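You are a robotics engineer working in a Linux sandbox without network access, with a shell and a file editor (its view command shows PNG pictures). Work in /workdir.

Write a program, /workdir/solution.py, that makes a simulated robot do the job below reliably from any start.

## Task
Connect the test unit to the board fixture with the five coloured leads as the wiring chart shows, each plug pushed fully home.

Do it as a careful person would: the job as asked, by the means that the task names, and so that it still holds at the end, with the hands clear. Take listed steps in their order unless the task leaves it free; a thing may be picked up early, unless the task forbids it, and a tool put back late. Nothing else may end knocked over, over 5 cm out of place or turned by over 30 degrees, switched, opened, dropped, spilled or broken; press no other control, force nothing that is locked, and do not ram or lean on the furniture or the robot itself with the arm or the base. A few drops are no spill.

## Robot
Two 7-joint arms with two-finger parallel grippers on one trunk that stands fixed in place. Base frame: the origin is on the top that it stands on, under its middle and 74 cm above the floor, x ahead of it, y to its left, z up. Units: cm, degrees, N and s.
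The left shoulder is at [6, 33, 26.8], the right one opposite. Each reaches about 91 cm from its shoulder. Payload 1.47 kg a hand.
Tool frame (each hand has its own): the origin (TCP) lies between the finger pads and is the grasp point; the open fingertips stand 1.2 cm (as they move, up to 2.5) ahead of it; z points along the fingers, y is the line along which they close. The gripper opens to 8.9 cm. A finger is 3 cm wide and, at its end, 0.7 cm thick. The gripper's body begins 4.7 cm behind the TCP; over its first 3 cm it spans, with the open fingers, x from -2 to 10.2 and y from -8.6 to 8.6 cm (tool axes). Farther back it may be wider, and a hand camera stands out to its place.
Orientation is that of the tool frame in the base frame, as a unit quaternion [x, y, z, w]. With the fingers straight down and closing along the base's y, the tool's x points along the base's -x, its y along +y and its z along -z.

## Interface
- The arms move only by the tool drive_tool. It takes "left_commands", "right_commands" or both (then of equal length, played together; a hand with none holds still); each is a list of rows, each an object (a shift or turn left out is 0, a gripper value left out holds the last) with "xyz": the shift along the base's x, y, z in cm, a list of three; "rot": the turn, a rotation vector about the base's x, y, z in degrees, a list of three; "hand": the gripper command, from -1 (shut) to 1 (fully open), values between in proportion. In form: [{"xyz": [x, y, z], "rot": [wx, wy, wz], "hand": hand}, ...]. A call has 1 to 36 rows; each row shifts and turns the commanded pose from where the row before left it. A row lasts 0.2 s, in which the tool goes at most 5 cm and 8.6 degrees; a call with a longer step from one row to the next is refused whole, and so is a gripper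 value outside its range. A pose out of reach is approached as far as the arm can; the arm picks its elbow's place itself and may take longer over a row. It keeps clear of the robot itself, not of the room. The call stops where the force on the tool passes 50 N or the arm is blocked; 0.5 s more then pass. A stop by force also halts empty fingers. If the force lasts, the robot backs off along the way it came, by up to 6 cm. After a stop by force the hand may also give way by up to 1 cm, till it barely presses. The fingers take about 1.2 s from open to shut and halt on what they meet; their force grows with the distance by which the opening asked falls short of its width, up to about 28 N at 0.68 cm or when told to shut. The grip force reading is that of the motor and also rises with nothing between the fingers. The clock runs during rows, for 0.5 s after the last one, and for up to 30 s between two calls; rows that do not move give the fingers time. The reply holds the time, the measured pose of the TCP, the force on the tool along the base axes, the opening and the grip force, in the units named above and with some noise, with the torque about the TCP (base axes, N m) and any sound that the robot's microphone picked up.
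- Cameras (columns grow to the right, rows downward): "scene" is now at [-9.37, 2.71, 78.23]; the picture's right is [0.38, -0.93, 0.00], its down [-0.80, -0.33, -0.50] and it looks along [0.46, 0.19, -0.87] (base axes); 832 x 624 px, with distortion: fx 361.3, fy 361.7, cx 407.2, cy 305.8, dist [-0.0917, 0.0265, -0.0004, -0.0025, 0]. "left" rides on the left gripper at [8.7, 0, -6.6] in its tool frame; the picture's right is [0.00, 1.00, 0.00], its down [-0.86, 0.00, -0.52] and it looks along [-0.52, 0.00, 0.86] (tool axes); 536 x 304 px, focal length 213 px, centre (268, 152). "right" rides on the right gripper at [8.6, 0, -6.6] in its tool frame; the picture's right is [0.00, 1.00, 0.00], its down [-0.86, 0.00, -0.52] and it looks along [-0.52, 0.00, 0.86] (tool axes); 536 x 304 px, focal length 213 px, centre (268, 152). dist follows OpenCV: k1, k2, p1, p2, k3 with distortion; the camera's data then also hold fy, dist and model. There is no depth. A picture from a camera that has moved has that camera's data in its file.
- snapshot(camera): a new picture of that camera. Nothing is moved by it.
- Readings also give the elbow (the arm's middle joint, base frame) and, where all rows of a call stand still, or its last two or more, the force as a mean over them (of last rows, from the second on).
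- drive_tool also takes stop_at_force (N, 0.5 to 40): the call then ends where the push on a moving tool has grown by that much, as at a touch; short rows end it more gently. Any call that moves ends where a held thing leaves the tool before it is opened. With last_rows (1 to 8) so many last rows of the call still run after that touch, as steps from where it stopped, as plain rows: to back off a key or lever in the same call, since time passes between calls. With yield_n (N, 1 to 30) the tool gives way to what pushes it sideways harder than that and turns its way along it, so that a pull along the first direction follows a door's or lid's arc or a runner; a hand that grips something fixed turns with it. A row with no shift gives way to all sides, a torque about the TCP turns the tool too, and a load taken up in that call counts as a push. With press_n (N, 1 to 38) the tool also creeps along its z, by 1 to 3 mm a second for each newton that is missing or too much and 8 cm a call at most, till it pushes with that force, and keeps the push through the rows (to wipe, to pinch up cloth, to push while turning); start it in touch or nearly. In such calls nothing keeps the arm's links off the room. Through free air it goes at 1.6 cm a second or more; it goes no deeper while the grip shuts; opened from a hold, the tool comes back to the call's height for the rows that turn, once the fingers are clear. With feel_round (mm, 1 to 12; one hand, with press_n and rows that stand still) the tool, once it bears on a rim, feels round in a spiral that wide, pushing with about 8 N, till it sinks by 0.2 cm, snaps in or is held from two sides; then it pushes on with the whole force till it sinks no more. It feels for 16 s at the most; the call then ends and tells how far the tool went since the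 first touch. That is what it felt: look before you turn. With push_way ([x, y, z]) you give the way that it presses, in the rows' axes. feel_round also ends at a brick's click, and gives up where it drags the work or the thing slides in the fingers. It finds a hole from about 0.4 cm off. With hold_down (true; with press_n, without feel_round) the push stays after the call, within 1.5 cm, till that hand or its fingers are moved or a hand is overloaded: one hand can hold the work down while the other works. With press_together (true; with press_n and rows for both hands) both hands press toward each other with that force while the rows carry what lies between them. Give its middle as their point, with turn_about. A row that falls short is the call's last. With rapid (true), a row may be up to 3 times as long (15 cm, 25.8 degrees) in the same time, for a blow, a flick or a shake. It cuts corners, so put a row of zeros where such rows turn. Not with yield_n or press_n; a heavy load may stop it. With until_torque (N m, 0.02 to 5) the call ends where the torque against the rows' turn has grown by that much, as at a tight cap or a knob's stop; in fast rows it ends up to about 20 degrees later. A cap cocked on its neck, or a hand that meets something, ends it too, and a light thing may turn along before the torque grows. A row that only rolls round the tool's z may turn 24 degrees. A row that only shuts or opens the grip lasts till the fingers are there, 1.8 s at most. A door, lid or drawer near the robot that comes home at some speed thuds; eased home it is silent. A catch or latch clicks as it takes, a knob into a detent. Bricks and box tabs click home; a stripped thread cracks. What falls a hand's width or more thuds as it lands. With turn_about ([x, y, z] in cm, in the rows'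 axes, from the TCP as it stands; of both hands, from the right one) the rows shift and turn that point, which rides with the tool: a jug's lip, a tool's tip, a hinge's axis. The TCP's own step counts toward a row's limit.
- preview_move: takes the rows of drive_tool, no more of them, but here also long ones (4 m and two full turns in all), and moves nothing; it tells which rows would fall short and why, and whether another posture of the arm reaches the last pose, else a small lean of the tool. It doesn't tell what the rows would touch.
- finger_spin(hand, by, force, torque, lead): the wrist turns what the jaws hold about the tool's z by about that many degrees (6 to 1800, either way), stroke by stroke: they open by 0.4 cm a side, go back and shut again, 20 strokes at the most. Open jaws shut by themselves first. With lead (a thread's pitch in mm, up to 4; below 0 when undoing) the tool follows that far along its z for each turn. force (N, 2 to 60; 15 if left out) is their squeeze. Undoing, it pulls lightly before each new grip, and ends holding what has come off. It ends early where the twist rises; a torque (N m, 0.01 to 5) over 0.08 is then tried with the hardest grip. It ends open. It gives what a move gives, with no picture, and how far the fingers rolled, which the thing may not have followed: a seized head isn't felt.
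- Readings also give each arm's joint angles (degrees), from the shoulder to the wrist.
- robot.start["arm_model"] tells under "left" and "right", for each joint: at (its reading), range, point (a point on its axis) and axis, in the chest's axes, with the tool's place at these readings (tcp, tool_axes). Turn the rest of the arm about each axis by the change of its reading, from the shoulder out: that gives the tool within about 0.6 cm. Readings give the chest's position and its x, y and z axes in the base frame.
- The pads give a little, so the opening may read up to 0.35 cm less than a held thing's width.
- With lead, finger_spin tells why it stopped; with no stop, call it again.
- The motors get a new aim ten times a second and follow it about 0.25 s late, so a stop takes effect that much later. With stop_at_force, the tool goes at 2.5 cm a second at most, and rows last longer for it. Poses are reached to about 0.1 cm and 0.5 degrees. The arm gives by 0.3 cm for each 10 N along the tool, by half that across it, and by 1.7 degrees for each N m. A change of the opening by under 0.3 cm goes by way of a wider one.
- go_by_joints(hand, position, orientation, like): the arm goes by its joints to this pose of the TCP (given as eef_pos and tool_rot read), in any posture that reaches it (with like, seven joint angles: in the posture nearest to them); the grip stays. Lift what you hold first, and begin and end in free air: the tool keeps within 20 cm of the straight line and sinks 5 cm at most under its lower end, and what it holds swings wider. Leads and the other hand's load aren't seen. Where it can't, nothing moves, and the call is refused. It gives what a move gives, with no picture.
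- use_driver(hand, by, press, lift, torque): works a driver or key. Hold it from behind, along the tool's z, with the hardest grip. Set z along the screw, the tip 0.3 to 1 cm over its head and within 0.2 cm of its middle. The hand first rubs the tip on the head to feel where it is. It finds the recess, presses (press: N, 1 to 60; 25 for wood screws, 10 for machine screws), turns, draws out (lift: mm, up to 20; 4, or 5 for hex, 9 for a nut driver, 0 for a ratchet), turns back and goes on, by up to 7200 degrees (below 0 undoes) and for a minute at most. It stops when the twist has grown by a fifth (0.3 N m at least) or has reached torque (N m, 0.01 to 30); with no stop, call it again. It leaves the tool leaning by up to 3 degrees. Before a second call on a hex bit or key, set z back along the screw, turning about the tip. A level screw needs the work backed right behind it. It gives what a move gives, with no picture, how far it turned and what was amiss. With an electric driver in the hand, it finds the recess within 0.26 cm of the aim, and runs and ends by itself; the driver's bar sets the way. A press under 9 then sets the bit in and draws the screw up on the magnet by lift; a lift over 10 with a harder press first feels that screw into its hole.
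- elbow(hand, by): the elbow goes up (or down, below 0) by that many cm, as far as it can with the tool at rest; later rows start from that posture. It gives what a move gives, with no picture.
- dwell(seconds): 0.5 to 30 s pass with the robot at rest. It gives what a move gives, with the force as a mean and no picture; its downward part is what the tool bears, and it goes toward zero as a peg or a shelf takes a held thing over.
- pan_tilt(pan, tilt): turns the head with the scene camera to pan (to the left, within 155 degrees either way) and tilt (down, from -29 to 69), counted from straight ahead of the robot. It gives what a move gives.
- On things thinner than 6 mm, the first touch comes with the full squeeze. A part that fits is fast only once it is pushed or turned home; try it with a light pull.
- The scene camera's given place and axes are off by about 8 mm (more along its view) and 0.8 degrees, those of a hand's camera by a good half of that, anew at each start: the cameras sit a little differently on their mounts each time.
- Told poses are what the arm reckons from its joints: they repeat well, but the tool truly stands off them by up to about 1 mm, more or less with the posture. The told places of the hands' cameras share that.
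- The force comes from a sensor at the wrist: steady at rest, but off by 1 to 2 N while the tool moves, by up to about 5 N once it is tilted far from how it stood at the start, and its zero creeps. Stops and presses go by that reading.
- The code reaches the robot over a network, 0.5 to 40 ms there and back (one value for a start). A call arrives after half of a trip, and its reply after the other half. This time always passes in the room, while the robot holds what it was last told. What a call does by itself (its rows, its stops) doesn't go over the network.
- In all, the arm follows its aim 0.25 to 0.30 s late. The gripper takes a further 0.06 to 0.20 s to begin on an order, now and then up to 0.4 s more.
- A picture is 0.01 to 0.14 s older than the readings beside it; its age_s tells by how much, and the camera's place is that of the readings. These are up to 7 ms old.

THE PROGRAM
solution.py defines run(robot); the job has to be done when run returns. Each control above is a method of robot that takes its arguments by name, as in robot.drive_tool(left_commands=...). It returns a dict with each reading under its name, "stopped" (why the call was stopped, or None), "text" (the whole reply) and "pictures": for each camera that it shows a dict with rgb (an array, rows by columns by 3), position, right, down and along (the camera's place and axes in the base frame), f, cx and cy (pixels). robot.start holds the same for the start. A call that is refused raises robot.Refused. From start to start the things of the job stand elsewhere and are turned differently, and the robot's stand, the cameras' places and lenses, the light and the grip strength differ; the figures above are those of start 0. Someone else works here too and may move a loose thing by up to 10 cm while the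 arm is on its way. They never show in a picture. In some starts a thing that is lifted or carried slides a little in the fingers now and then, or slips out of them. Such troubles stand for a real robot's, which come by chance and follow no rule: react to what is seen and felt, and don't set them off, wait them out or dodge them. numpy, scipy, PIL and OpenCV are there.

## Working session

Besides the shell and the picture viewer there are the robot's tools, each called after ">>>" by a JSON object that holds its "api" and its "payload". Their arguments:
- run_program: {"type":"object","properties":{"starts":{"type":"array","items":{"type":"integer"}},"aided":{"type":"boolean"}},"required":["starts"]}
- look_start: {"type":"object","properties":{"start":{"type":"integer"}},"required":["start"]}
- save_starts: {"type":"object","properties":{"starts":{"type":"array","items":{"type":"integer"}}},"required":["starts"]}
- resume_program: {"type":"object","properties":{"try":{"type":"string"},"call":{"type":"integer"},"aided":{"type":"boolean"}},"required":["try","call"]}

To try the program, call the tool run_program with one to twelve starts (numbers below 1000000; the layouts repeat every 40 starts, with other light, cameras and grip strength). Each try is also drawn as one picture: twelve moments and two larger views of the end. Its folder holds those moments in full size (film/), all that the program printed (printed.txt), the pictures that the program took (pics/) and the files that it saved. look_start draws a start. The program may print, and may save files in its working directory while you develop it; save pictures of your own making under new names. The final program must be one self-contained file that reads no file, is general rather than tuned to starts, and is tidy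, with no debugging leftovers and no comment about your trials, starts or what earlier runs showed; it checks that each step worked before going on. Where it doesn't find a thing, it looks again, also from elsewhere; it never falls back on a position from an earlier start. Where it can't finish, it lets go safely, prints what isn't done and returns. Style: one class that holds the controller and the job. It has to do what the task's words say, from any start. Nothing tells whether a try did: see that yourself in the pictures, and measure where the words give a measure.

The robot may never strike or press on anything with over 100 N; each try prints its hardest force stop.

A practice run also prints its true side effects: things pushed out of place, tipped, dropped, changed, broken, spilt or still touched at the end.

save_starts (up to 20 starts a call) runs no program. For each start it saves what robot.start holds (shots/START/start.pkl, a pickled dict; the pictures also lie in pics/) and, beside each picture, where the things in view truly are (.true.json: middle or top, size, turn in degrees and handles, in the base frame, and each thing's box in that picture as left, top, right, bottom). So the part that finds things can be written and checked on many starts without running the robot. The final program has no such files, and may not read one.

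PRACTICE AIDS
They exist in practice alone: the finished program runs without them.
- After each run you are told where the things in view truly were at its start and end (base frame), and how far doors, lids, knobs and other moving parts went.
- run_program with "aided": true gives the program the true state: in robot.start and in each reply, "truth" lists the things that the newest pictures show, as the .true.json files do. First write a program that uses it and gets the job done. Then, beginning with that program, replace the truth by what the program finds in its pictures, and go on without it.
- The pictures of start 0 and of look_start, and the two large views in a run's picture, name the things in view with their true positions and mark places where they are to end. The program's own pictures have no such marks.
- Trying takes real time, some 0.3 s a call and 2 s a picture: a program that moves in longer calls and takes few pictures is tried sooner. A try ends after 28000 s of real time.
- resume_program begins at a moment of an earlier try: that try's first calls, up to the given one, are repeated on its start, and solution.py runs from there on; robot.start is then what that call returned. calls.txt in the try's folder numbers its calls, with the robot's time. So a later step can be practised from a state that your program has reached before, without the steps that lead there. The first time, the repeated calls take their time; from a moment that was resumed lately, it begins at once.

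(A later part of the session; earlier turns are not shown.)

>>> {"api": "run_program", "payload": {"starts": [1,2,5,8,9,6,10,13,15,16,17,18]}}

```text
start 1: the program ran to its end; ended at 492 s after 262 calls; force stops 0; side effects: none; picture: runs/015_start1/film.png
truly, at the start (base frame, cm): yellow test lead middle [47.6, 9.2, 0.3]; yellow plug middle [29.4, -5.0, 0.7], turned 71.0 degrees; yellow plug middle [65.0, 24.9, 0.7], turned 61.0 degrees; red test lead middle [40.6, 6.3, 0.4]; red plug middle [20.6, -7.2, 0.7], turned -10.0 degrees; red plug middle [60.6, 19.7, 0.7], turned 77.0 degrees; green test lead middle [42.8, 34.4, 0.3]; green plug middle [25.6, 17.5, 0.7], turned 14.0 degrees; green plug middle [60.6, 50.7, 0.7], turned -16.0 degrees; black test lead middle [35.7, 21.8, 0.3]; black plug middle [15.0, 9.2, 0.7], turned -9.0 degrees; black plug middle [55.7, 35.2, 0.7], turned 55.0 degrees; blue test lead middle [42.9, 29.3, 0.5]; blue plug middle [27.4, 11.5, 0.7], turned -85.0 degrees; blue plug middle [54.4, 50.3, 0.7], turned 50.0 degrees; wiring chart middle [50.4, 79.0, 13.3], turned 32.0 degrees
truly, at the end (base frame, cm): yellow test lead middle [42.2, 18.5, 1.9]; yellow plug middle [26.4, 19.6, 4.0], turned -101.0 degrees; yellow plug middle [41.4, 34.5, 4.0], turned 45.0 degrees; red test lead middle [37.8, 14.9, 1.8]; red plug middle [21.0, 14.2, 4.0], turned -121.0 degrees; red plug middle [38.8, 31.8, 4.0], turned 50.0 degrees; green test lead middle [48.7, 25.8, 1.7]; green plug middle [31.8, 24.9, 4.0], turned -135.0 degrees; green plug middle [46.8, 39.9, 4.0], turned -177.0 degrees; black test lead middle [41.5, 19.6, 1.9]; black plug middle [23.7, 16.9, 4.0], turned -137.0 degrees; black plug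 middle [44.1, 37.2, 4.0], turned 91.0 degrees; blue test lead middle [46.7, 24.8, 1.8]; blue plug middle [29.1, 22.3, 4.0], turned -145.0 degrees; blue plug middle [49.4, 42.6, 4.0], turned -141.0 degrees

start 2: the program ran to its end; ended at 567 s after 303 calls; force stops 0; side effects: none; picture: runs/015_start2/film.png
truly, at the start (base frame, cm): yellow test lead middle [44.8, 26.6, 0.3]; yellow plug middle [24.0, 14.2, 0.7], turned 30.0 degrees; yellow plug middle [65.5, 39.2, 0.7], turned -45.0 degrees; red test lead middle [34.6, 6.1, 0.4]; red plug middle [18.7, -11.8, 0.7], turned -9.0 degrees; red plug middle [53.0, 21.7, 0.7], turned -178.0 degrees; green test lead middle [38.7, 9.3, 0.3]; green plug middle [24.6, -10.3, 0.7], turned 70.0 degrees; green plug middle [53.2, 28.7, 0.7], turned 65.0 degrees; black test lead middle [33.3, 11.9, 0.3]; black plug middle [18.1, -7.0, 0.7], turned -73.0 degrees; black plug middle [47.8, 31.3, 0.7], turned 55.0 degrees; blue test lead middle [33.8, 23.4, 0.3]; blue plug middle [18.4, 4.8, 0.7], turned 1.0 degrees; blue plug middle [49.2, 42.1, 0.7], turned 58.0 degrees; wiring chart middle [40.9, 74.2, 13.3], turned 34.0 degrees
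truly, at the end (base frame, cm): yellow test lead middle [35.4, 13.1, 1.7]; yellow plug middle [19.3, 12.5, 4.0], turned 108.0 degrees; yellow plug middle [34.3, 27.5, 4.0], turned 172.0 degrees; red test lead middle [31.1, 8.3, 1.8]; red plug middle [14.0, 7.1, 4.0], turned -64.0 degrees; red plug middle [31.6, 24.8, 4.0], turned 7.0 degrees; green test lead middle [40.7, 17.0, 1.9]; green plug middle [24.7, 17.9, 4.0], turned -134.0 degrees; green plug middle [39.7, 32.9, 4.0], turned 83.0 degrees; black test lead middle [34.4, 12.4, 2.0]; black plug middle [16.6, 9.8, 4.0], turned -147.0 degrees; black plug middle [37.0, 30.2, 4.0], turned 78.0 degrees; blue test lead middle [39.6, 17.8, 1.7]; blue plug middle [22.0, 15.2, 4.0], turned -138.0 degrees; blue plug middle [42.4, 35.5, 4.0], turned -139.0 degrees

start 5: the program ran to its end; ended at 573 s after 294 calls; force stops 0; side effects: none; picture: runs/015_start5/film.png
truly, at the start (base frame, cm): yellow test lead middle [46.7, 7.7, 0.3]; yellow plug middle [30.3, -10.0, 0.7], turned 90.0 degrees; yellow plug middle [63.1, 25.5, 0.7], turned 31.0 degrees; red test lead middle [39.9, 6.9, 0.3]; red plug middle [22.8, -10.2, 0.7], turned 40.0 degrees; red plug middle [57.1, 23.9, 0.7], turned 5.0 degrees; green test lead middle [39.7, 17.2, 0.3]; green plug middle [24.0, -1.2, 0.7], turned 37.0 degrees; green plug middle [55.4, 35.6, 0.7], turned 48.0 degrees; black test lead middle [22.7, 7.3, 0.4]; black plug middle [9.6, -13.0, 0.7], turned 167.0 degrees; black plug middle [34.8, 28.3, 0.7], turned 63.0 degrees; blue test lead middle [31.1, 21.6, 0.3]; blue plug middle [13.6, 4.9, 0.7], turned 11.0 degrees; blue plug middle [48.4, 38.5, 0.7], turned 10.0 degrees
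truly, at the end (base frame, cm): yellow test lead middle [35.1, 11.3, 2.0]; yellow plug middle [19.3, 12.5, 4.0], turned 36.0 degrees; yellow plug middle [34.3, 27.5, 4.0], turned 142.0 degrees; red test lead middle [30.8, 8.0, 1.8]; red plug middle [13.9, 7.1, 4.0], turned 42.0 degrees; red plug middle [31.7, 24.7, 4.0], turned -129.0 degrees; green test lead middle [41.1, 18.2, 1.7]; green plug middle [24.7, 17.9, 4.0], turned -130.0 degrees; green plug middle [39.7, 32.9, 4.0], turned 127.0 degrees; black test lead middle [34.4, 12.5, 1.9]; black plug middle [16.6, 9.8, 4.0], turned -45.0 degrees; black plug middle [37.0, 30.2, 4.0], turned 40.0 degrees; blue test lead middle [40.0, 18.1, 2.1]; blue plug middle [22.0, 15.2, 4.0], turned -138.0 degrees; blue plug middle [42.4, 35.5, 4.0], turned 154.0 degrees

start 8: the program ran to its end; ended at 493 s after 263 calls; force stops 0; side effects: none; picture: runs/015_start8/film.png
truly, at the start (base frame, cm): yellow test lead middle [54.4, 15.0, 0.3]; yellow plug middle [36.7, -1.5, 0.7], turned 86.0 degrees; yellow plug middle [72.1, 31.5, 0.7], turned 26.0 degrees; red test lead middle [41.7, 8.5, 0.3]; red plug middle [26.4, -10.3, 0.7], turned 46.0 degrees; red plug middle [57.1, 27.2, 0.7], turned 11.0 degrees; green test lead middle [49.7, 25.2, 0.3]; green plug middle [32.7, 8.0, 0.7], turned 33.0 degrees; green plug middle [66.7, 42.4, 0.7], turned 44.0 degrees; black test lead middle [33.6, 15.4, 0.4]; black plug middle [22.0, -5.8, 0.7], turned 1.0 degrees; black plug middle [44.2, 37.1, 0.7], turned 62.0 degrees; blue test lead middle [41.0, 30.0, 0.3]; blue plug middle [25.1, 11.9, 0.7], turned 25.0 degrees; blue plug middle [57.9, 47.2, 0.7], turned 26.0 degrees; wiring chart middle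 [48.6, 77.9, 13.3], turned 37.0 degrees
truly, at the end (base frame, cm): yellow test lead middle [42.0, 18.3, 2.1]; yellow plug middle [26.4, 19.6, 4.0], turned -124.0 degrees; yellow plug middle [41.4, 34.5, 4.0], turned 173.0 degrees; red test lead middle [37.8, 15.0, 1.8]; red plug middle [21.0, 14.2, 4.0], turned -59.0 degrees; red plug middle [38.7, 31.9, 4.0], turned 15.0 degrees; green test lead middle [48.6, 25.4, 1.8]; green plug middle [31.8, 24.9, 4.0], turned -150.0 degrees; green plug middle [46.8, 39.9, 4.0], turned -147.0 degrees; black test lead middle [41.5, 19.6, 2.0]; black plug middle [23.7, 16.9, 4.0], turned -114.0 degrees; black plug middle [44.1, 37.2, 4.0], turned -113.0 degrees; blue test lead middle [46.6, 24.7, 1.8]; blue plug middle [29.1, 22.3, 4.0], turned -135.0 degrees; blue plug middle [49.4, 42.6, 4.0], turned 174.0 degrees

start 9: the program ran to its end; ended at 501 s after 267 calls; force stops 0; side effects: none; picture: runs/015_start9/film.png
truly, at the start (base frame, cm): yellow test lead middle [45.4, 23.0, 0.3]; yellow plug middle [28.2, 6.0, 0.7], turned 90.0 degrees; yellow plug middle [62.6, 40.1, 0.7], turned 24.0 degrees; red test lead middle [33.2, 3.8, 0.3]; red plug middle [15.0, -12.0, 0.7], turned -37.0 degrees; red plug middle [51.6, 19.6, 0.7], turned 41.0 degrees; green test lead middle [42.7, 9.3, 0.3]; green plug middle [29.3, -10.9, 0.7], turned 37.0 degrees; green plug middle [56.2, 29.4, 0.7], turned 137.0 degrees; black test lead middle [33.0, 17.7, 0.4]; black plug middle [19.5, -2.3, 0.7], turned 59.0 degrees; black plug middle [45.7, 38.3, 0.7], turned 67.0 degrees; blue test lead middle [33.9, 21.6, 0.3]; blue plug middle [16.4, 4.8, 0.7], turned -10.0 degrees; blue plug middle [51.4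, 38.3, 0.7], turned 25.0 degrees; wiring chart middle [36.5, 62.0, 13.3], turned 33.0 degrees
truly, at the end (base frame, cm): yellow test lead middle [36.3, 13.9, 2.0]; yellow plug middle [19.3, 12.5, 4.0], turned 56.0 degrees; yellow plug middle [34.3, 27.5, 4.0], turned 98.0 degrees; red test lead middle [30.6, 7.7, 1.8]; red plug middle [13.9, 7.1, 4.0], turned 42.0 degrees; red plug middle [31.7, 24.7, 4.0], turned 47.0 degrees; green test lead middle [40.8, 17.1, 2.0]; green plug middle [24.7, 17.9, 4.0], turned -50.0 degrees; green plug middle [39.7, 32.9, 4.0], turned 146.0 degrees; black test lead middle [34.5, 12.5, 2.0]; black plug middle [16.6, 9.8, 4.0], turned -127.0 degrees; black plug middle [37.0, 30.2, 4.0], turned -134.0 degrees; blue test lead middle [39.4, 17.6, 1.8]; blue plug middle [22.0, 15.2, 4.0], turned -135.0 degrees; blue plug middle [42.4, 35.5, 4.0], turned 112.0 degrees; wiring chart middle [36.5, 62.0, 13.3], turned 33.0 degrees

start 6: the program ran to its end; ended at 518 s after 283 calls; force stops 0; side effects: none; picture: runs/015_start6/film.png
truly, at the start (base frame, cm): yellow test lead middle [47.7, 13.6, 0.3]; yellow plug middle [31.3, -4.3, 0.7], turned 48.0 degrees; yellow plug middle [64.0, 31.4, 0.7], turned 38.0 degrees; red test lead middle [32.4, -2.5, 0.3]; red plug middle [12.7, -16.5, 0.7], turned 36.0 degrees; red plug middle [52.3, 11.4, 0.7], turned 9.0 degrees; green test lead middle [40.8, 30.2, 0.3]; green plug middle [27.2, 10.6, 0.7], turned 67.0 degrees; green plug middle [57.0, 48.0, 0.7], turned -155.0 degrees; black test lead middle [32.3, 10.3, 0.3]; black plug middle [15.3, -6.8, 0.7], turned 26.0 degrees; black plug middle [49.4, 27.5, 0.7], turned 51.0 degrees; blue test lead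 middle [35.5, 22.2, 0.3]; blue plug middle [16.8, 6.8, 0.7], turned 37.0 degrees; blue plug middle [54.2, 37.5, 0.7], turned 44.0 degrees; wiring chart middle [42.0, 67.2, 13.3], turned 31.0 degrees
truly, at the end (base frame, cm): yellow test lead middle [35.3, 11.5, 1.9]; yellow plug middle [19.3, 12.5, 4.0], turned 90.0 degrees; yellow plug middle [34.3, 27.5, 4.0], turned -161.0 degrees; red test lead middle [30.8, 7.8, 2.1]; red plug middle [13.9, 7.1, 4.0], turned -117.0 degrees; red plug middle [31.6, 24.8, 4.0], turned 37.0 degrees; green test lead middle [41.6, 18.5, 1.9]; green plug middle [24.7, 17.9, 4.0], turned -135.0 degrees; green plug middle [39.7, 32.9, 4.0], turned -149.0 degrees; black test lead middle [34.1, 12.4, 1.8]; black plug middle [16.6, 9.8, 4.0], turned 93.0 degrees; black plug middle [37.0, 30.2, 4.0], turned -30.0 degrees; blue test lead middle [39.2, 17.6, 1.8]; blue plug middle [22.0, 15.2, 4.0], turned -136.0 degrees; blue plug middle [42.4, 35.5, 4.0], turned -130.0 degrees

start 10: the program ran to its end; ended at 514 s after 284 calls; force stops 0; side effects: none; picture: runs/015_start10/film.png
truly, at the start (base frame, cm): yellow test lead middle [36.0, -4.6, 0.3]; yellow plug middle [19.6, -22.4, 0.7], turned 90.0 degrees; yellow plug middle [52.3, 13.3, 0.7], turned 31.0 degrees; red test lead middle [28.4, -3.2, 0.3]; red plug middle [11.7, -20.7, 0.7], turned 41.0 degrees; red plug middle [45.1, 14.3, 0.7], turned 6.0 degrees; green test lead middle [35.3, 11.2, 0.3]; green plug middle [18.3, -6.1, 0.7], turned 33.0 degrees; green plug middle [52.2, 28.5, 0.7], turned 44.0 degrees; black test lead middle [21.4, 3.6, 0.3]; black plug middle [2.2, -11.1, 0.7], turned 19.0 degrees; black plug middle [40.5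, 18.4, 0.7], turned 43.0 degrees; blue test lead middle [27.2, 12.2, 0.3]; blue plug middle [9.3, -4.1, 0.7], turned 15.0 degrees; blue plug middle [45.1, 28.5, 0.7], turned 45.0 degrees; wiring chart middle [43.4, 64.0, 13.3], turned 31.0 degrees
truly, at the end (base frame, cm): yellow test lead middle [31.7, 7.9, 1.9]; yellow plug middle [15.8, 9.0, 3.9], turned -145.0 degrees; yellow plug middle [30.8, 23.9, 4.0], turned 42.0 degrees; red test lead middle [27.3, 4.5, 1.9]; red plug middle [10.4, 3.6, 4.0], turned 37.0 degrees; red plug middle [28.1, 21.3, 4.0], turned 11.0 degrees; green test lead middle [37.7, 14.2, 1.9]; green plug middle [21.2, 14.3, 4.0], turned 70.0 degrees; green plug middle [36.2, 29.3, 4.0], turned 64.0 degrees; black test lead middle [31.0, 9.2, 1.8]; black plug middle [13.1, 6.3, 4.0], turned 25.0 degrees; black plug middle [33.5, 26.6, 4.0], turned 46.0 degrees; blue test lead middle [36.0, 14.0, 1.9]; blue plug middle [18.5, 11.7, 4.0], turned -136.0 degrees; blue plug middle [38.9, 32.0, 4.0], turned -78.0 degrees

start 13: the program ran to its end; ended at 445 s after 244 calls; force stops 0; side effects: none; picture: runs/015_start13/film.png
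truly, at the start (base frame, cm): yellow test lead middle [52.8, 16.2, 0.3]; yellow plug middle [37.1, -2.2, 0.7], turned 90.0 degrees; yellow plug middle [68.4, 34.7, 0.7], turned -11.0 degrees; red test lead middle [41.3, 4.6, 0.4]; red plug middle [23.3, -11.3, 0.7], turned -5.0 degrees; red plug middle [60.5, 19.1, 0.7], turned 77.0 degrees; green test lead middle [42.8, 12.8, 0.3]; green plug middle [24.5, -3.1, 0.7], turned 31.0 degrees; green plug middle [61.0, 28.7, 0.7], turned 40.0 degrees; black test lead middle [29.6, 13.3, 0.3]; black plug middle [10.3, -1.3, 0.7], turned 88.0 degrees; black plug middle [49.5, 27.1, 0.7], turned 35.0 degrees; blue test lead middle [42.0, 19.8, 0.3]; blue plug middle [25.4, 2.1, 0.7], turned -132.0 degrees; blue plug middle [58.8, 37.1, 0.7], turned 140.0 degrees; wiring chart middle [47.6, 74.7, 13.3], turned 34.0 degrees
truly, at the end (base frame, cm): yellow test lead middle [38.5, 14.8, 1.9]; yellow plug middle [22.9, 16.0, 4.0], turned -154.0 degrees; yellow plug middle [37.8, 31.0, 4.0], turned -148.0 degrees; red test lead middle [34.4, 11.6, 1.9]; red plug middle [17.5, 10.7, 4.0], turned 35.0 degrees; red plug middle [35.2, 28.3, 4.0], turned 56.0 degrees; green test lead middle [44.1, 20.5, 1.8]; green plug middle [28.2, 21.4, 4.0], turned -142.0 degrees; green plug middle [43.2, 36.4, 4.0], turned 131.0 degrees; black test lead middle [38.0, 16.2, 1.8]; black plug middle [20.2, 13.3, 4.0], turned -110.0 degrees; black plug middle [40.5, 33.7, 4.0], turned -163.0 degrees; blue test lead middle [43.2, 21.2, 1.9]; blue plug middle [25.5, 18.7, 4.0], turned -128.0 degrees; blue plug middle [45.9, 39.1, 4.0], turned 94.0 degrees

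start 15: the program ran to its end; ended at 542 s after 294 calls; force stops 0; side effects: none; picture: runs/015_start15/film.png
truly, at the start (base frame, cm): yellow test lead middle [44.1, 6.2, 0.3]; yellow plug middle [25.5, -9.3, 0.7], turned 83.0 degrees; yellow plug middle [62.6, 21.7, 0.7], turned 23.0 degrees; red test lead middle [35.3, 6.7, 0.3]; red plug middle [16.3, -8.3, 0.7], turned 33.0 degrees; red plug middle [54.3, 21.7, 0.7], turned -2.0 degrees; green test lead middle [42.0, 24.3, 0.3]; green plug middle [21.9, 11.0, 0.7], turned -109.0 degrees; green plug middle [61.7, 38.3, 0.7], turned 23.0 degrees; black test lead middle [26.8, 11.6, 0.3]; black plug middle [8.4, -4.0, 0.7], turned -7.0 degrees; black plug middle [44.2, 28.4, 0.7], turned 50.0 degrees; blue test lead middle [34.4, 21.5, 0.5]; blue plug middle [16.8, 4.9, 0.9], turned -42.0 degrees; blue plug middle [52.4, 37.3, 0.7], turned 104.0 degrees; wiring chart middle [40.6, 72.0, 13.3], turned 21.0 degrees
truly, at the end (base frame, cm): yellow test lead middle [34.9, 11.2, 2.0]; yellow plug middle [19.3, 12.5, 4.0], turned -74.0 degrees; yellow plug middle [34.3, 27.5, 4.0], turned 165.0 degrees; red test lead middle [30.6, 7.8, 1.8]; red plug middle [13.9, 7.1, 4.0], turned 29.0 degrees; red plug middle [31.6, 24.8, 4.0], turned 62.0 degrees; green test lead middle [41.8, 18.6, 1.9]; green plug middle [24.7, 17.9, 4.0], turned -139.0 degrees; green plug middle [39.7, 32.8, 4.0], turned 123.0 degrees; black test lead middle [34.4, 12.5, 2.0]; black plug middle [16.6, 9.8, 4.0], turned -122.0 degrees; black plug middle [37.0, 30.2, 4.0], turned -66.0 degrees; blue test lead middle [39.6, 17.7, 1.8]; blue plug middle [22.0, 15.2, 4.0], turned -148.0 degrees; blue plug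 middle [42.4, 35.5, 4.0], turned 122.0 degrees

start 16: the program ran to its end; ended at 542 s after 280 calls; force stops 0; side effects: none; picture: runs/015_start16/film.png
truly, at the start (base frame, cm): yellow test lead middle [55.4, 18.7, 0.3]; yellow plug middle [37.9, 3.1, 0.7], turned 77.0 degrees; yellow plug middle [71.0, 37.0, 0.7], turned 83.0 degrees; red test lead middle [46.7, 15.6, 0.4]; red plug middle [30.4, -2.1, 0.7], turned 168.0 degrees; red plug middle [64.4, 31.8, 0.7], turned 26.0 degrees; green test lead middle [43.0, 12.3, 0.3]; green plug middle [23.6, -2.2, 0.7], turned 179.0 degrees; green plug middle [63.6, 24.9, 0.7], turned 25.0 degrees; black test lead middle [32.2, 17.1, 0.3]; black plug middle [13.5, 1.7, 0.7], turned 21.0 degrees; black plug middle [50.8, 32.5, 0.7], turned 45.0 degrees; blue test lead middle [28.9, 21.4, 0.3]; blue plug middle [10.3, 5.9, 0.7], turned 12.0 degrees; blue plug middle [47.4, 37.0, 0.7], turned 43.0 degrees; wiring chart middle [48.7, 78.1, 13.3], turned 38.0 degrees
truly, at the end (base frame, cm): yellow test lead middle [40.5, 17.5, 2.0]; yellow plug middle [26.4, 19.6, 4.0], turned -171.0 degrees; yellow plug middle [41.4, 34.5, 4.0], turned 141.0 degrees; red test lead middle [38.3, 15.8, 2.3]; red plug middle [21.0, 14.2, 4.0], turned 25.0 degrees; red plug middle [38.7, 31.9, 4.0], turned 152.0 degrees; green test lead middle [45.8, 24.0, 1.8]; green plug middle [31.8, 24.9, 4.0], turned -134.0 degrees; green plug middle [46.8, 39.9, 4.0], turned 18.0 degrees; black test lead middle [41.2, 19.5, 1.6]; black plug middle [23.7, 16.9, 4.0], turned 3.0 degrees; black plug middle [44.1, 37.2, 4.0], turned -55.0 degrees; blue test lead middle [46.7, 24.9, 1.8]; blue plug middle [29.1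, 22.3, 4.0], turned -117.0 degrees; blue plug middle [49.5, 42.6, 4.0], turned -135.0 degrees

start 17: the program ran to its end; ended at 462 s after 245 calls; force stops 0; side effects: none; picture: runs/015_start17/film.png
truly, at the start (base frame, cm): yellow test lead middle [47.6, 17.8, 0.3]; yellow plug middle [34.3, -1.6, 0.7], turned 95.0 degrees; yellow plug middle [59.9, 38.1, 0.7], turned 15.0 degrees; red test lead middle [34.2, 7.0, 0.3]; red plug middle [16.0, -8.9, 0.7], turned -73.0 degrees; red plug middle [53.6, 21.3, 0.7], turned 32.0 degrees; green test lead middle [35.8, 15.5, 0.6]; green plug middle [24.5, -4.5, 0.7], turned 77.0 degrees; green plug middle [55.4, 27.7, 0.7], turned 16.0 degrees; black test lead middle [36.0, 21.0, 0.3]; black plug middle [23.0, 1.5, 0.7], turned -112.0 degrees; black plug middle [47.3, 41.8, 0.7], turned 94.0 degrees; blue test lead middle [35.0, 22.2, 0.4]; blue plug middle [16.9, 6.1, 0.7], turned 22.0 degrees; blue plug middle [53.2, 38.1, 0.7], turned 154.0 degrees; wiring chart middle [43.0, 72.2, 13.3], turned 31.0 degrees
truly, at the end (base frame, cm): yellow test lead middle [34.9, 11.2, 1.9]; yellow plug middle [19.3, 12.5, 4.0], turned -130.0 degrees; yellow plug middle [34.3, 27.5, 4.0], turned -159.0 degrees; red test lead middle [30.8, 8.0, 1.8]; red plug middle [13.9, 7.1, 4.0], turned 26.0 degrees; red plug middle [31.6, 24.8, 4.0], turned -120.0 degrees; green test lead middle [40.0, 17.4, 1.8]; green plug middle [24.7, 17.9, 4.0], turned -114.0 degrees; green plug middle [39.7, 32.9, 4.0], turned -142.0 degrees; black test lead middle [31.5, 14.0, 1.7]; black plug middle [16.6, 9.8, 4.0], turned -95.0 degrees; black plug middle [37.0, 30.2, 4.0], turned -151.0 degrees; blue test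 lead middle [39.7, 17.7, 1.9]; blue plug middle [22.0, 15.2, 4.0], turned -136.0 degrees; blue plug middle [42.4, 35.5, 4.0], turned -139.0 degrees

start 18: the program ran to its end; ended at 442 s after 241 calls; force stops 0; side effects: none; picture: runs/015_start18/film.png
truly, at the start (base frame, cm): yellow test lead middle [50.9, 10.3, 0.3]; yellow plug middle [34.2, -7.2, 0.7], turned 89.0 degrees; yellow plug middle [67.6, 27.8, 0.7], turned 30.0 degrees; red test lead middle [44.5, 12.8, 0.3]; red plug middle [29.1, -5.9, 0.7], turned 45.0 degrees; red plug middle [59.9, 31.4, 0.7], turned 10.0 degrees; green test lead middle [43.0, 19.1, 0.3]; green plug middle [26.0, 1.8, 0.7], turned 33.0 degrees; green plug middle [60.0, 36.2, 0.7], turned 44.0 degrees; black test lead middle [32.3, 20.2, 0.3]; black plug middle [12.4, 6.5, 0.7], turned 16.0 degrees; black plug middle [52.2, 34.0, 0.7], turned 40.0 degrees; blue test lead middle [45.7, 26.5, 0.3]; blue plug middle [26.8, 11.5, 0.7], turned 11.0 degrees; blue plug middle [64.6, 41.7, 0.7], turned 41.0 degrees
truly, at the end (base frame, cm): yellow test lead middle [42.2, 18.5, 1.9]; yellow plug middle [26.4, 19.6, 4.0], turned -99.0 degrees; yellow plug middle [41.4, 34.6, 4.0], turned -161.0 degrees; red test lead middle [38.0, 15.1, 1.9]; red plug middle [21.0, 14.2, 4.0], turned -100.0 degrees; red plug middle [38.7, 31.9, 4.0], turned 35.0 degrees; green test lead middle [47.7, 24.0, 1.8]; green plug middle [31.8, 24.9, 4.0], turned -133.0 degrees; green plug middle [46.8, 39.9, 4.0], turned -69.0 degrees; black test lead middle [41.2, 19.5, 1.8]; black plug middle [23.7, 16.9, 4.0], turned -132.0 degrees; black plug middle [44.1, 37.2, 4.0], turned -85.0 degrees; blue test lead middle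 [46.7, 24.8, 1.8]; blue plug middle [29.1, 22.3, 4.0], turned -132.0 degrees; blue plug middle [49.4, 42.6, 4.0], turned 154.0 degrees
```

```bash
cd /workdir/dev && python3 sl.py 15; grep -h "^chart" ../runs/015_*/log.txt | sort | uniq -c; grep -h "^seated" ../runs/015_*/log.txt | awk '{print $2,$4,$5}' | sort -k2 -n | sed -n '1,3p;$p'; grep -h "^seated" ../runs/015_*/log.txt | awk '{print $2,$4,$5}' | sort -k3 -n | head -5
```

```text
== 1 
50 PULL green 0 [-14.2 2.3] left [26. 3.4] [33.8 9.6]
163 H blue1 [27.6 0.5] L (0, 0, 13) NO[-0.05 -0.07 0.27] rocked True -2.9
442 H red0 [-34.5 16.3] R  snap All five leads are connected as the chart shows.
END 10 491.8
(8 plain)
== 2 
49 PULL yellow 0 [-7.7 3.5] left [5.4 7.5] [2.8 16.1]
83 H blue0 [-18.1 6.3] R 
124 PULL yellow 0 [-9.6 5.6] left [27.4 13.3] [34.6 17.9]
474 H red0 [-33.3 17.9] R (0, 14, 0)
487 H red0 [-33.2 17.8] L  put down at [-24.2 18.8 3.]
522 H red0 [-25.4 19.] R  snap All five leads are connected as the chart shows.
END 10 566.8
(9 plain)
== 5 
49 PULL black 1 [9.4 0.8] left [-8.2 6.5] [-13.1 17.5]
88 H blue1 [26.1 3.5] L (0, 0, 13) put down at [22.7 15.3 3.]
126 PULL blue 0 [-22.3 2.5] left [5.8 7.5] [4.2 16.4]
527 H red0 [-30.3 19.5] R (0, 0, 13) snap All five leads are connected as the chart shows.
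END 10 573.0
(9 plain)
== 6 
90 H green0 [-7.7 9.7] R  cu0.79/0.67
339 H red1 [9.6 25.2] L  NO[0.05 0.25 0.21] rocked True -1.0
382 H yellow1 [25.8 19.9] L  NO[-0.01 0.19 0.21] rocked True -3.0
425 H red0 [-34.1 17.6] R (0, 14, 0)
438 H red0 [-34. 17.6] L  put down at [-24.3 18.8 3.]
471 H red0 [-25.3 18.9] R  snap All five leads are connected as the chart shows.
END 10 517.8
(7 plain)
== 8 
51 PULL black 1 [12.2 1.2] left [-1.8 7.] [-5.7 18.4]
128 H black1 [7.1 10.6] L  NO[0.02 0.25 0.18] rocked True -0.7
446 H red0 [-32. 22.] R  snap All five leads are connected as the chart shows.
END 10 493.1
(8 plain)
== 9 
52 PULL black 1 [24.1 1.7] left [2.7 8.] [4.4 13.7]
169 H black1 [22.8 3.6] L (0, 0, 8) NO[0.03 0.07 0.3] rocked True -1.2
287 H red1 [15.1 19.1] L  NO[0.05 0.28 0.18] rocked True -3.5
375 H yellow1 [26. 12.8] L  NO[0.09 0.22 0.28] rocked True -1.5
455 H red0 [-34.4 15.4] R (0, 0, 13) snap All five leads are connected as the chart shows.
END 10 501.4
(6 plain)
== 10 
49 H blue1 [21.7 8.3] L  caught 0.26 1.28 snap
199 H black0 [-28.1 7.7] L (0, 0, -13) put down at [-21.9 15.3 2.9]
387 H red0 [-33.7 19.4] L  put down at [-24.2 18.8 3.]
457 H yellow0 [-24.8 25.3] R (0, 14, 0)
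461 H yellow0 [-24.9 25.4] R (0, 0, -18) NO[0.15 0.36 0.15] rocked True 1.5 All five leads are connected as the chart shows.
END 10 514.0
(8 plain)
== 13 
282 H red1 [15.5 24.2] L  NO[-0.04 0.26 0.19] rocked True 0.1
400 H red0 [-33.4 21.5] R (0, 0, 13) snap All five leads are connected as the chart shows.
END 10 444.8
(8 plain)
== 15 
50 H green0 [-11.5 4.3] R (0, 0, -8)
68 PULL green 0 [-11.5 4.3] left [17.2 10.7] [23.7 18.3]
89 H blue0 [-19.3 4.9] R (0, 0, -8) caught 0.0 0.0
148 PULL blue 0 [-19.3 4.3] left [-0.5 6.1] [1.4 12.3]
493 H yellow1 [24.1 25.3] L  snap All five leads are connected as the chart shows.
END 10 541.7
(9 plain)
== 16 
51 H blue1 [14.4 3.8] L (0, 0, 13)
72 PULL blue 1 [14.3 3.8] right [-26.4 0.4] [-27.1 9.3]
311 H red1 [22.8 19.6] L (0, 0, -18)
326 H green1 [17.1 23.1] L  NO[-0.07 0.3 0.17] rocked True -1.8
494 H yellow1 [23.3 21.] L  snap All five leads are connected as the chart shows.
END 10 542.4
(8 plain)
== 17 
90 H black1 [27.8 0.2] L (0, 0, 18) NO[0.07 0.3 0.2] rocked True -0.1
417 H red0 [-30.9 14.] R (0, 0, 8) snap All five leads are connected as the chart shows.
END 10 462.1
(8 plain)
== 18 
394 H yellow0 [-26.6 25.5] R  snap All five leads are connected as the chart shows.
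END 10 442.4
(9 plain)
      1 chart ((0, 2, 4, 3, 1), (0, 1, 3, 4, 2)) [0.49 0.55]
      1 chart ((0, 2, 4, 3, 1), (0, 1, 3, 4, 2)) [0.49 0.84]
      1 chart ((0, 2, 4, 3, 1), (0, 1, 3, 4, 2)) [0.49 0.89]
      1 chart ((0, 2, 4, 3, 1), (0, 1, 3, 4, 2)) [0.5  0.92]
      1 chart ((0, 2, 4, 3, 1), (0, 1, 3, 4, 2)) [0.5 0.7]
      1 chart ((0, 2, 4, 3, 1), (0, 1, 3, 4, 2)) [0.51 0.83]
      1 chart ((0, 2, 4, 3, 1), (0, 1, 3, 4, 2)) [0.52 0.9 ]
      1 chart ((0, 2, 4, 3, 1), (0, 1, 3, 4, 2)) [0.52 0.96]
      3 chart ((0, 2, 4, 3, 1), (0, 1, 3, 4, 2)) [0.55 0.89]
      1 chart ((0, 2, 4, 3, 1), (0, 1, 3, 4, 2)) [0.58 0.89]
black -0.14 0.82
black -0.14 0.82
black -0.14 0.85
red 0.13 0.89
black -0.08 0.76
black -0.11 0.76
black -0.13 0.78
black -0.05 0.79
black -0.06 0.79
```

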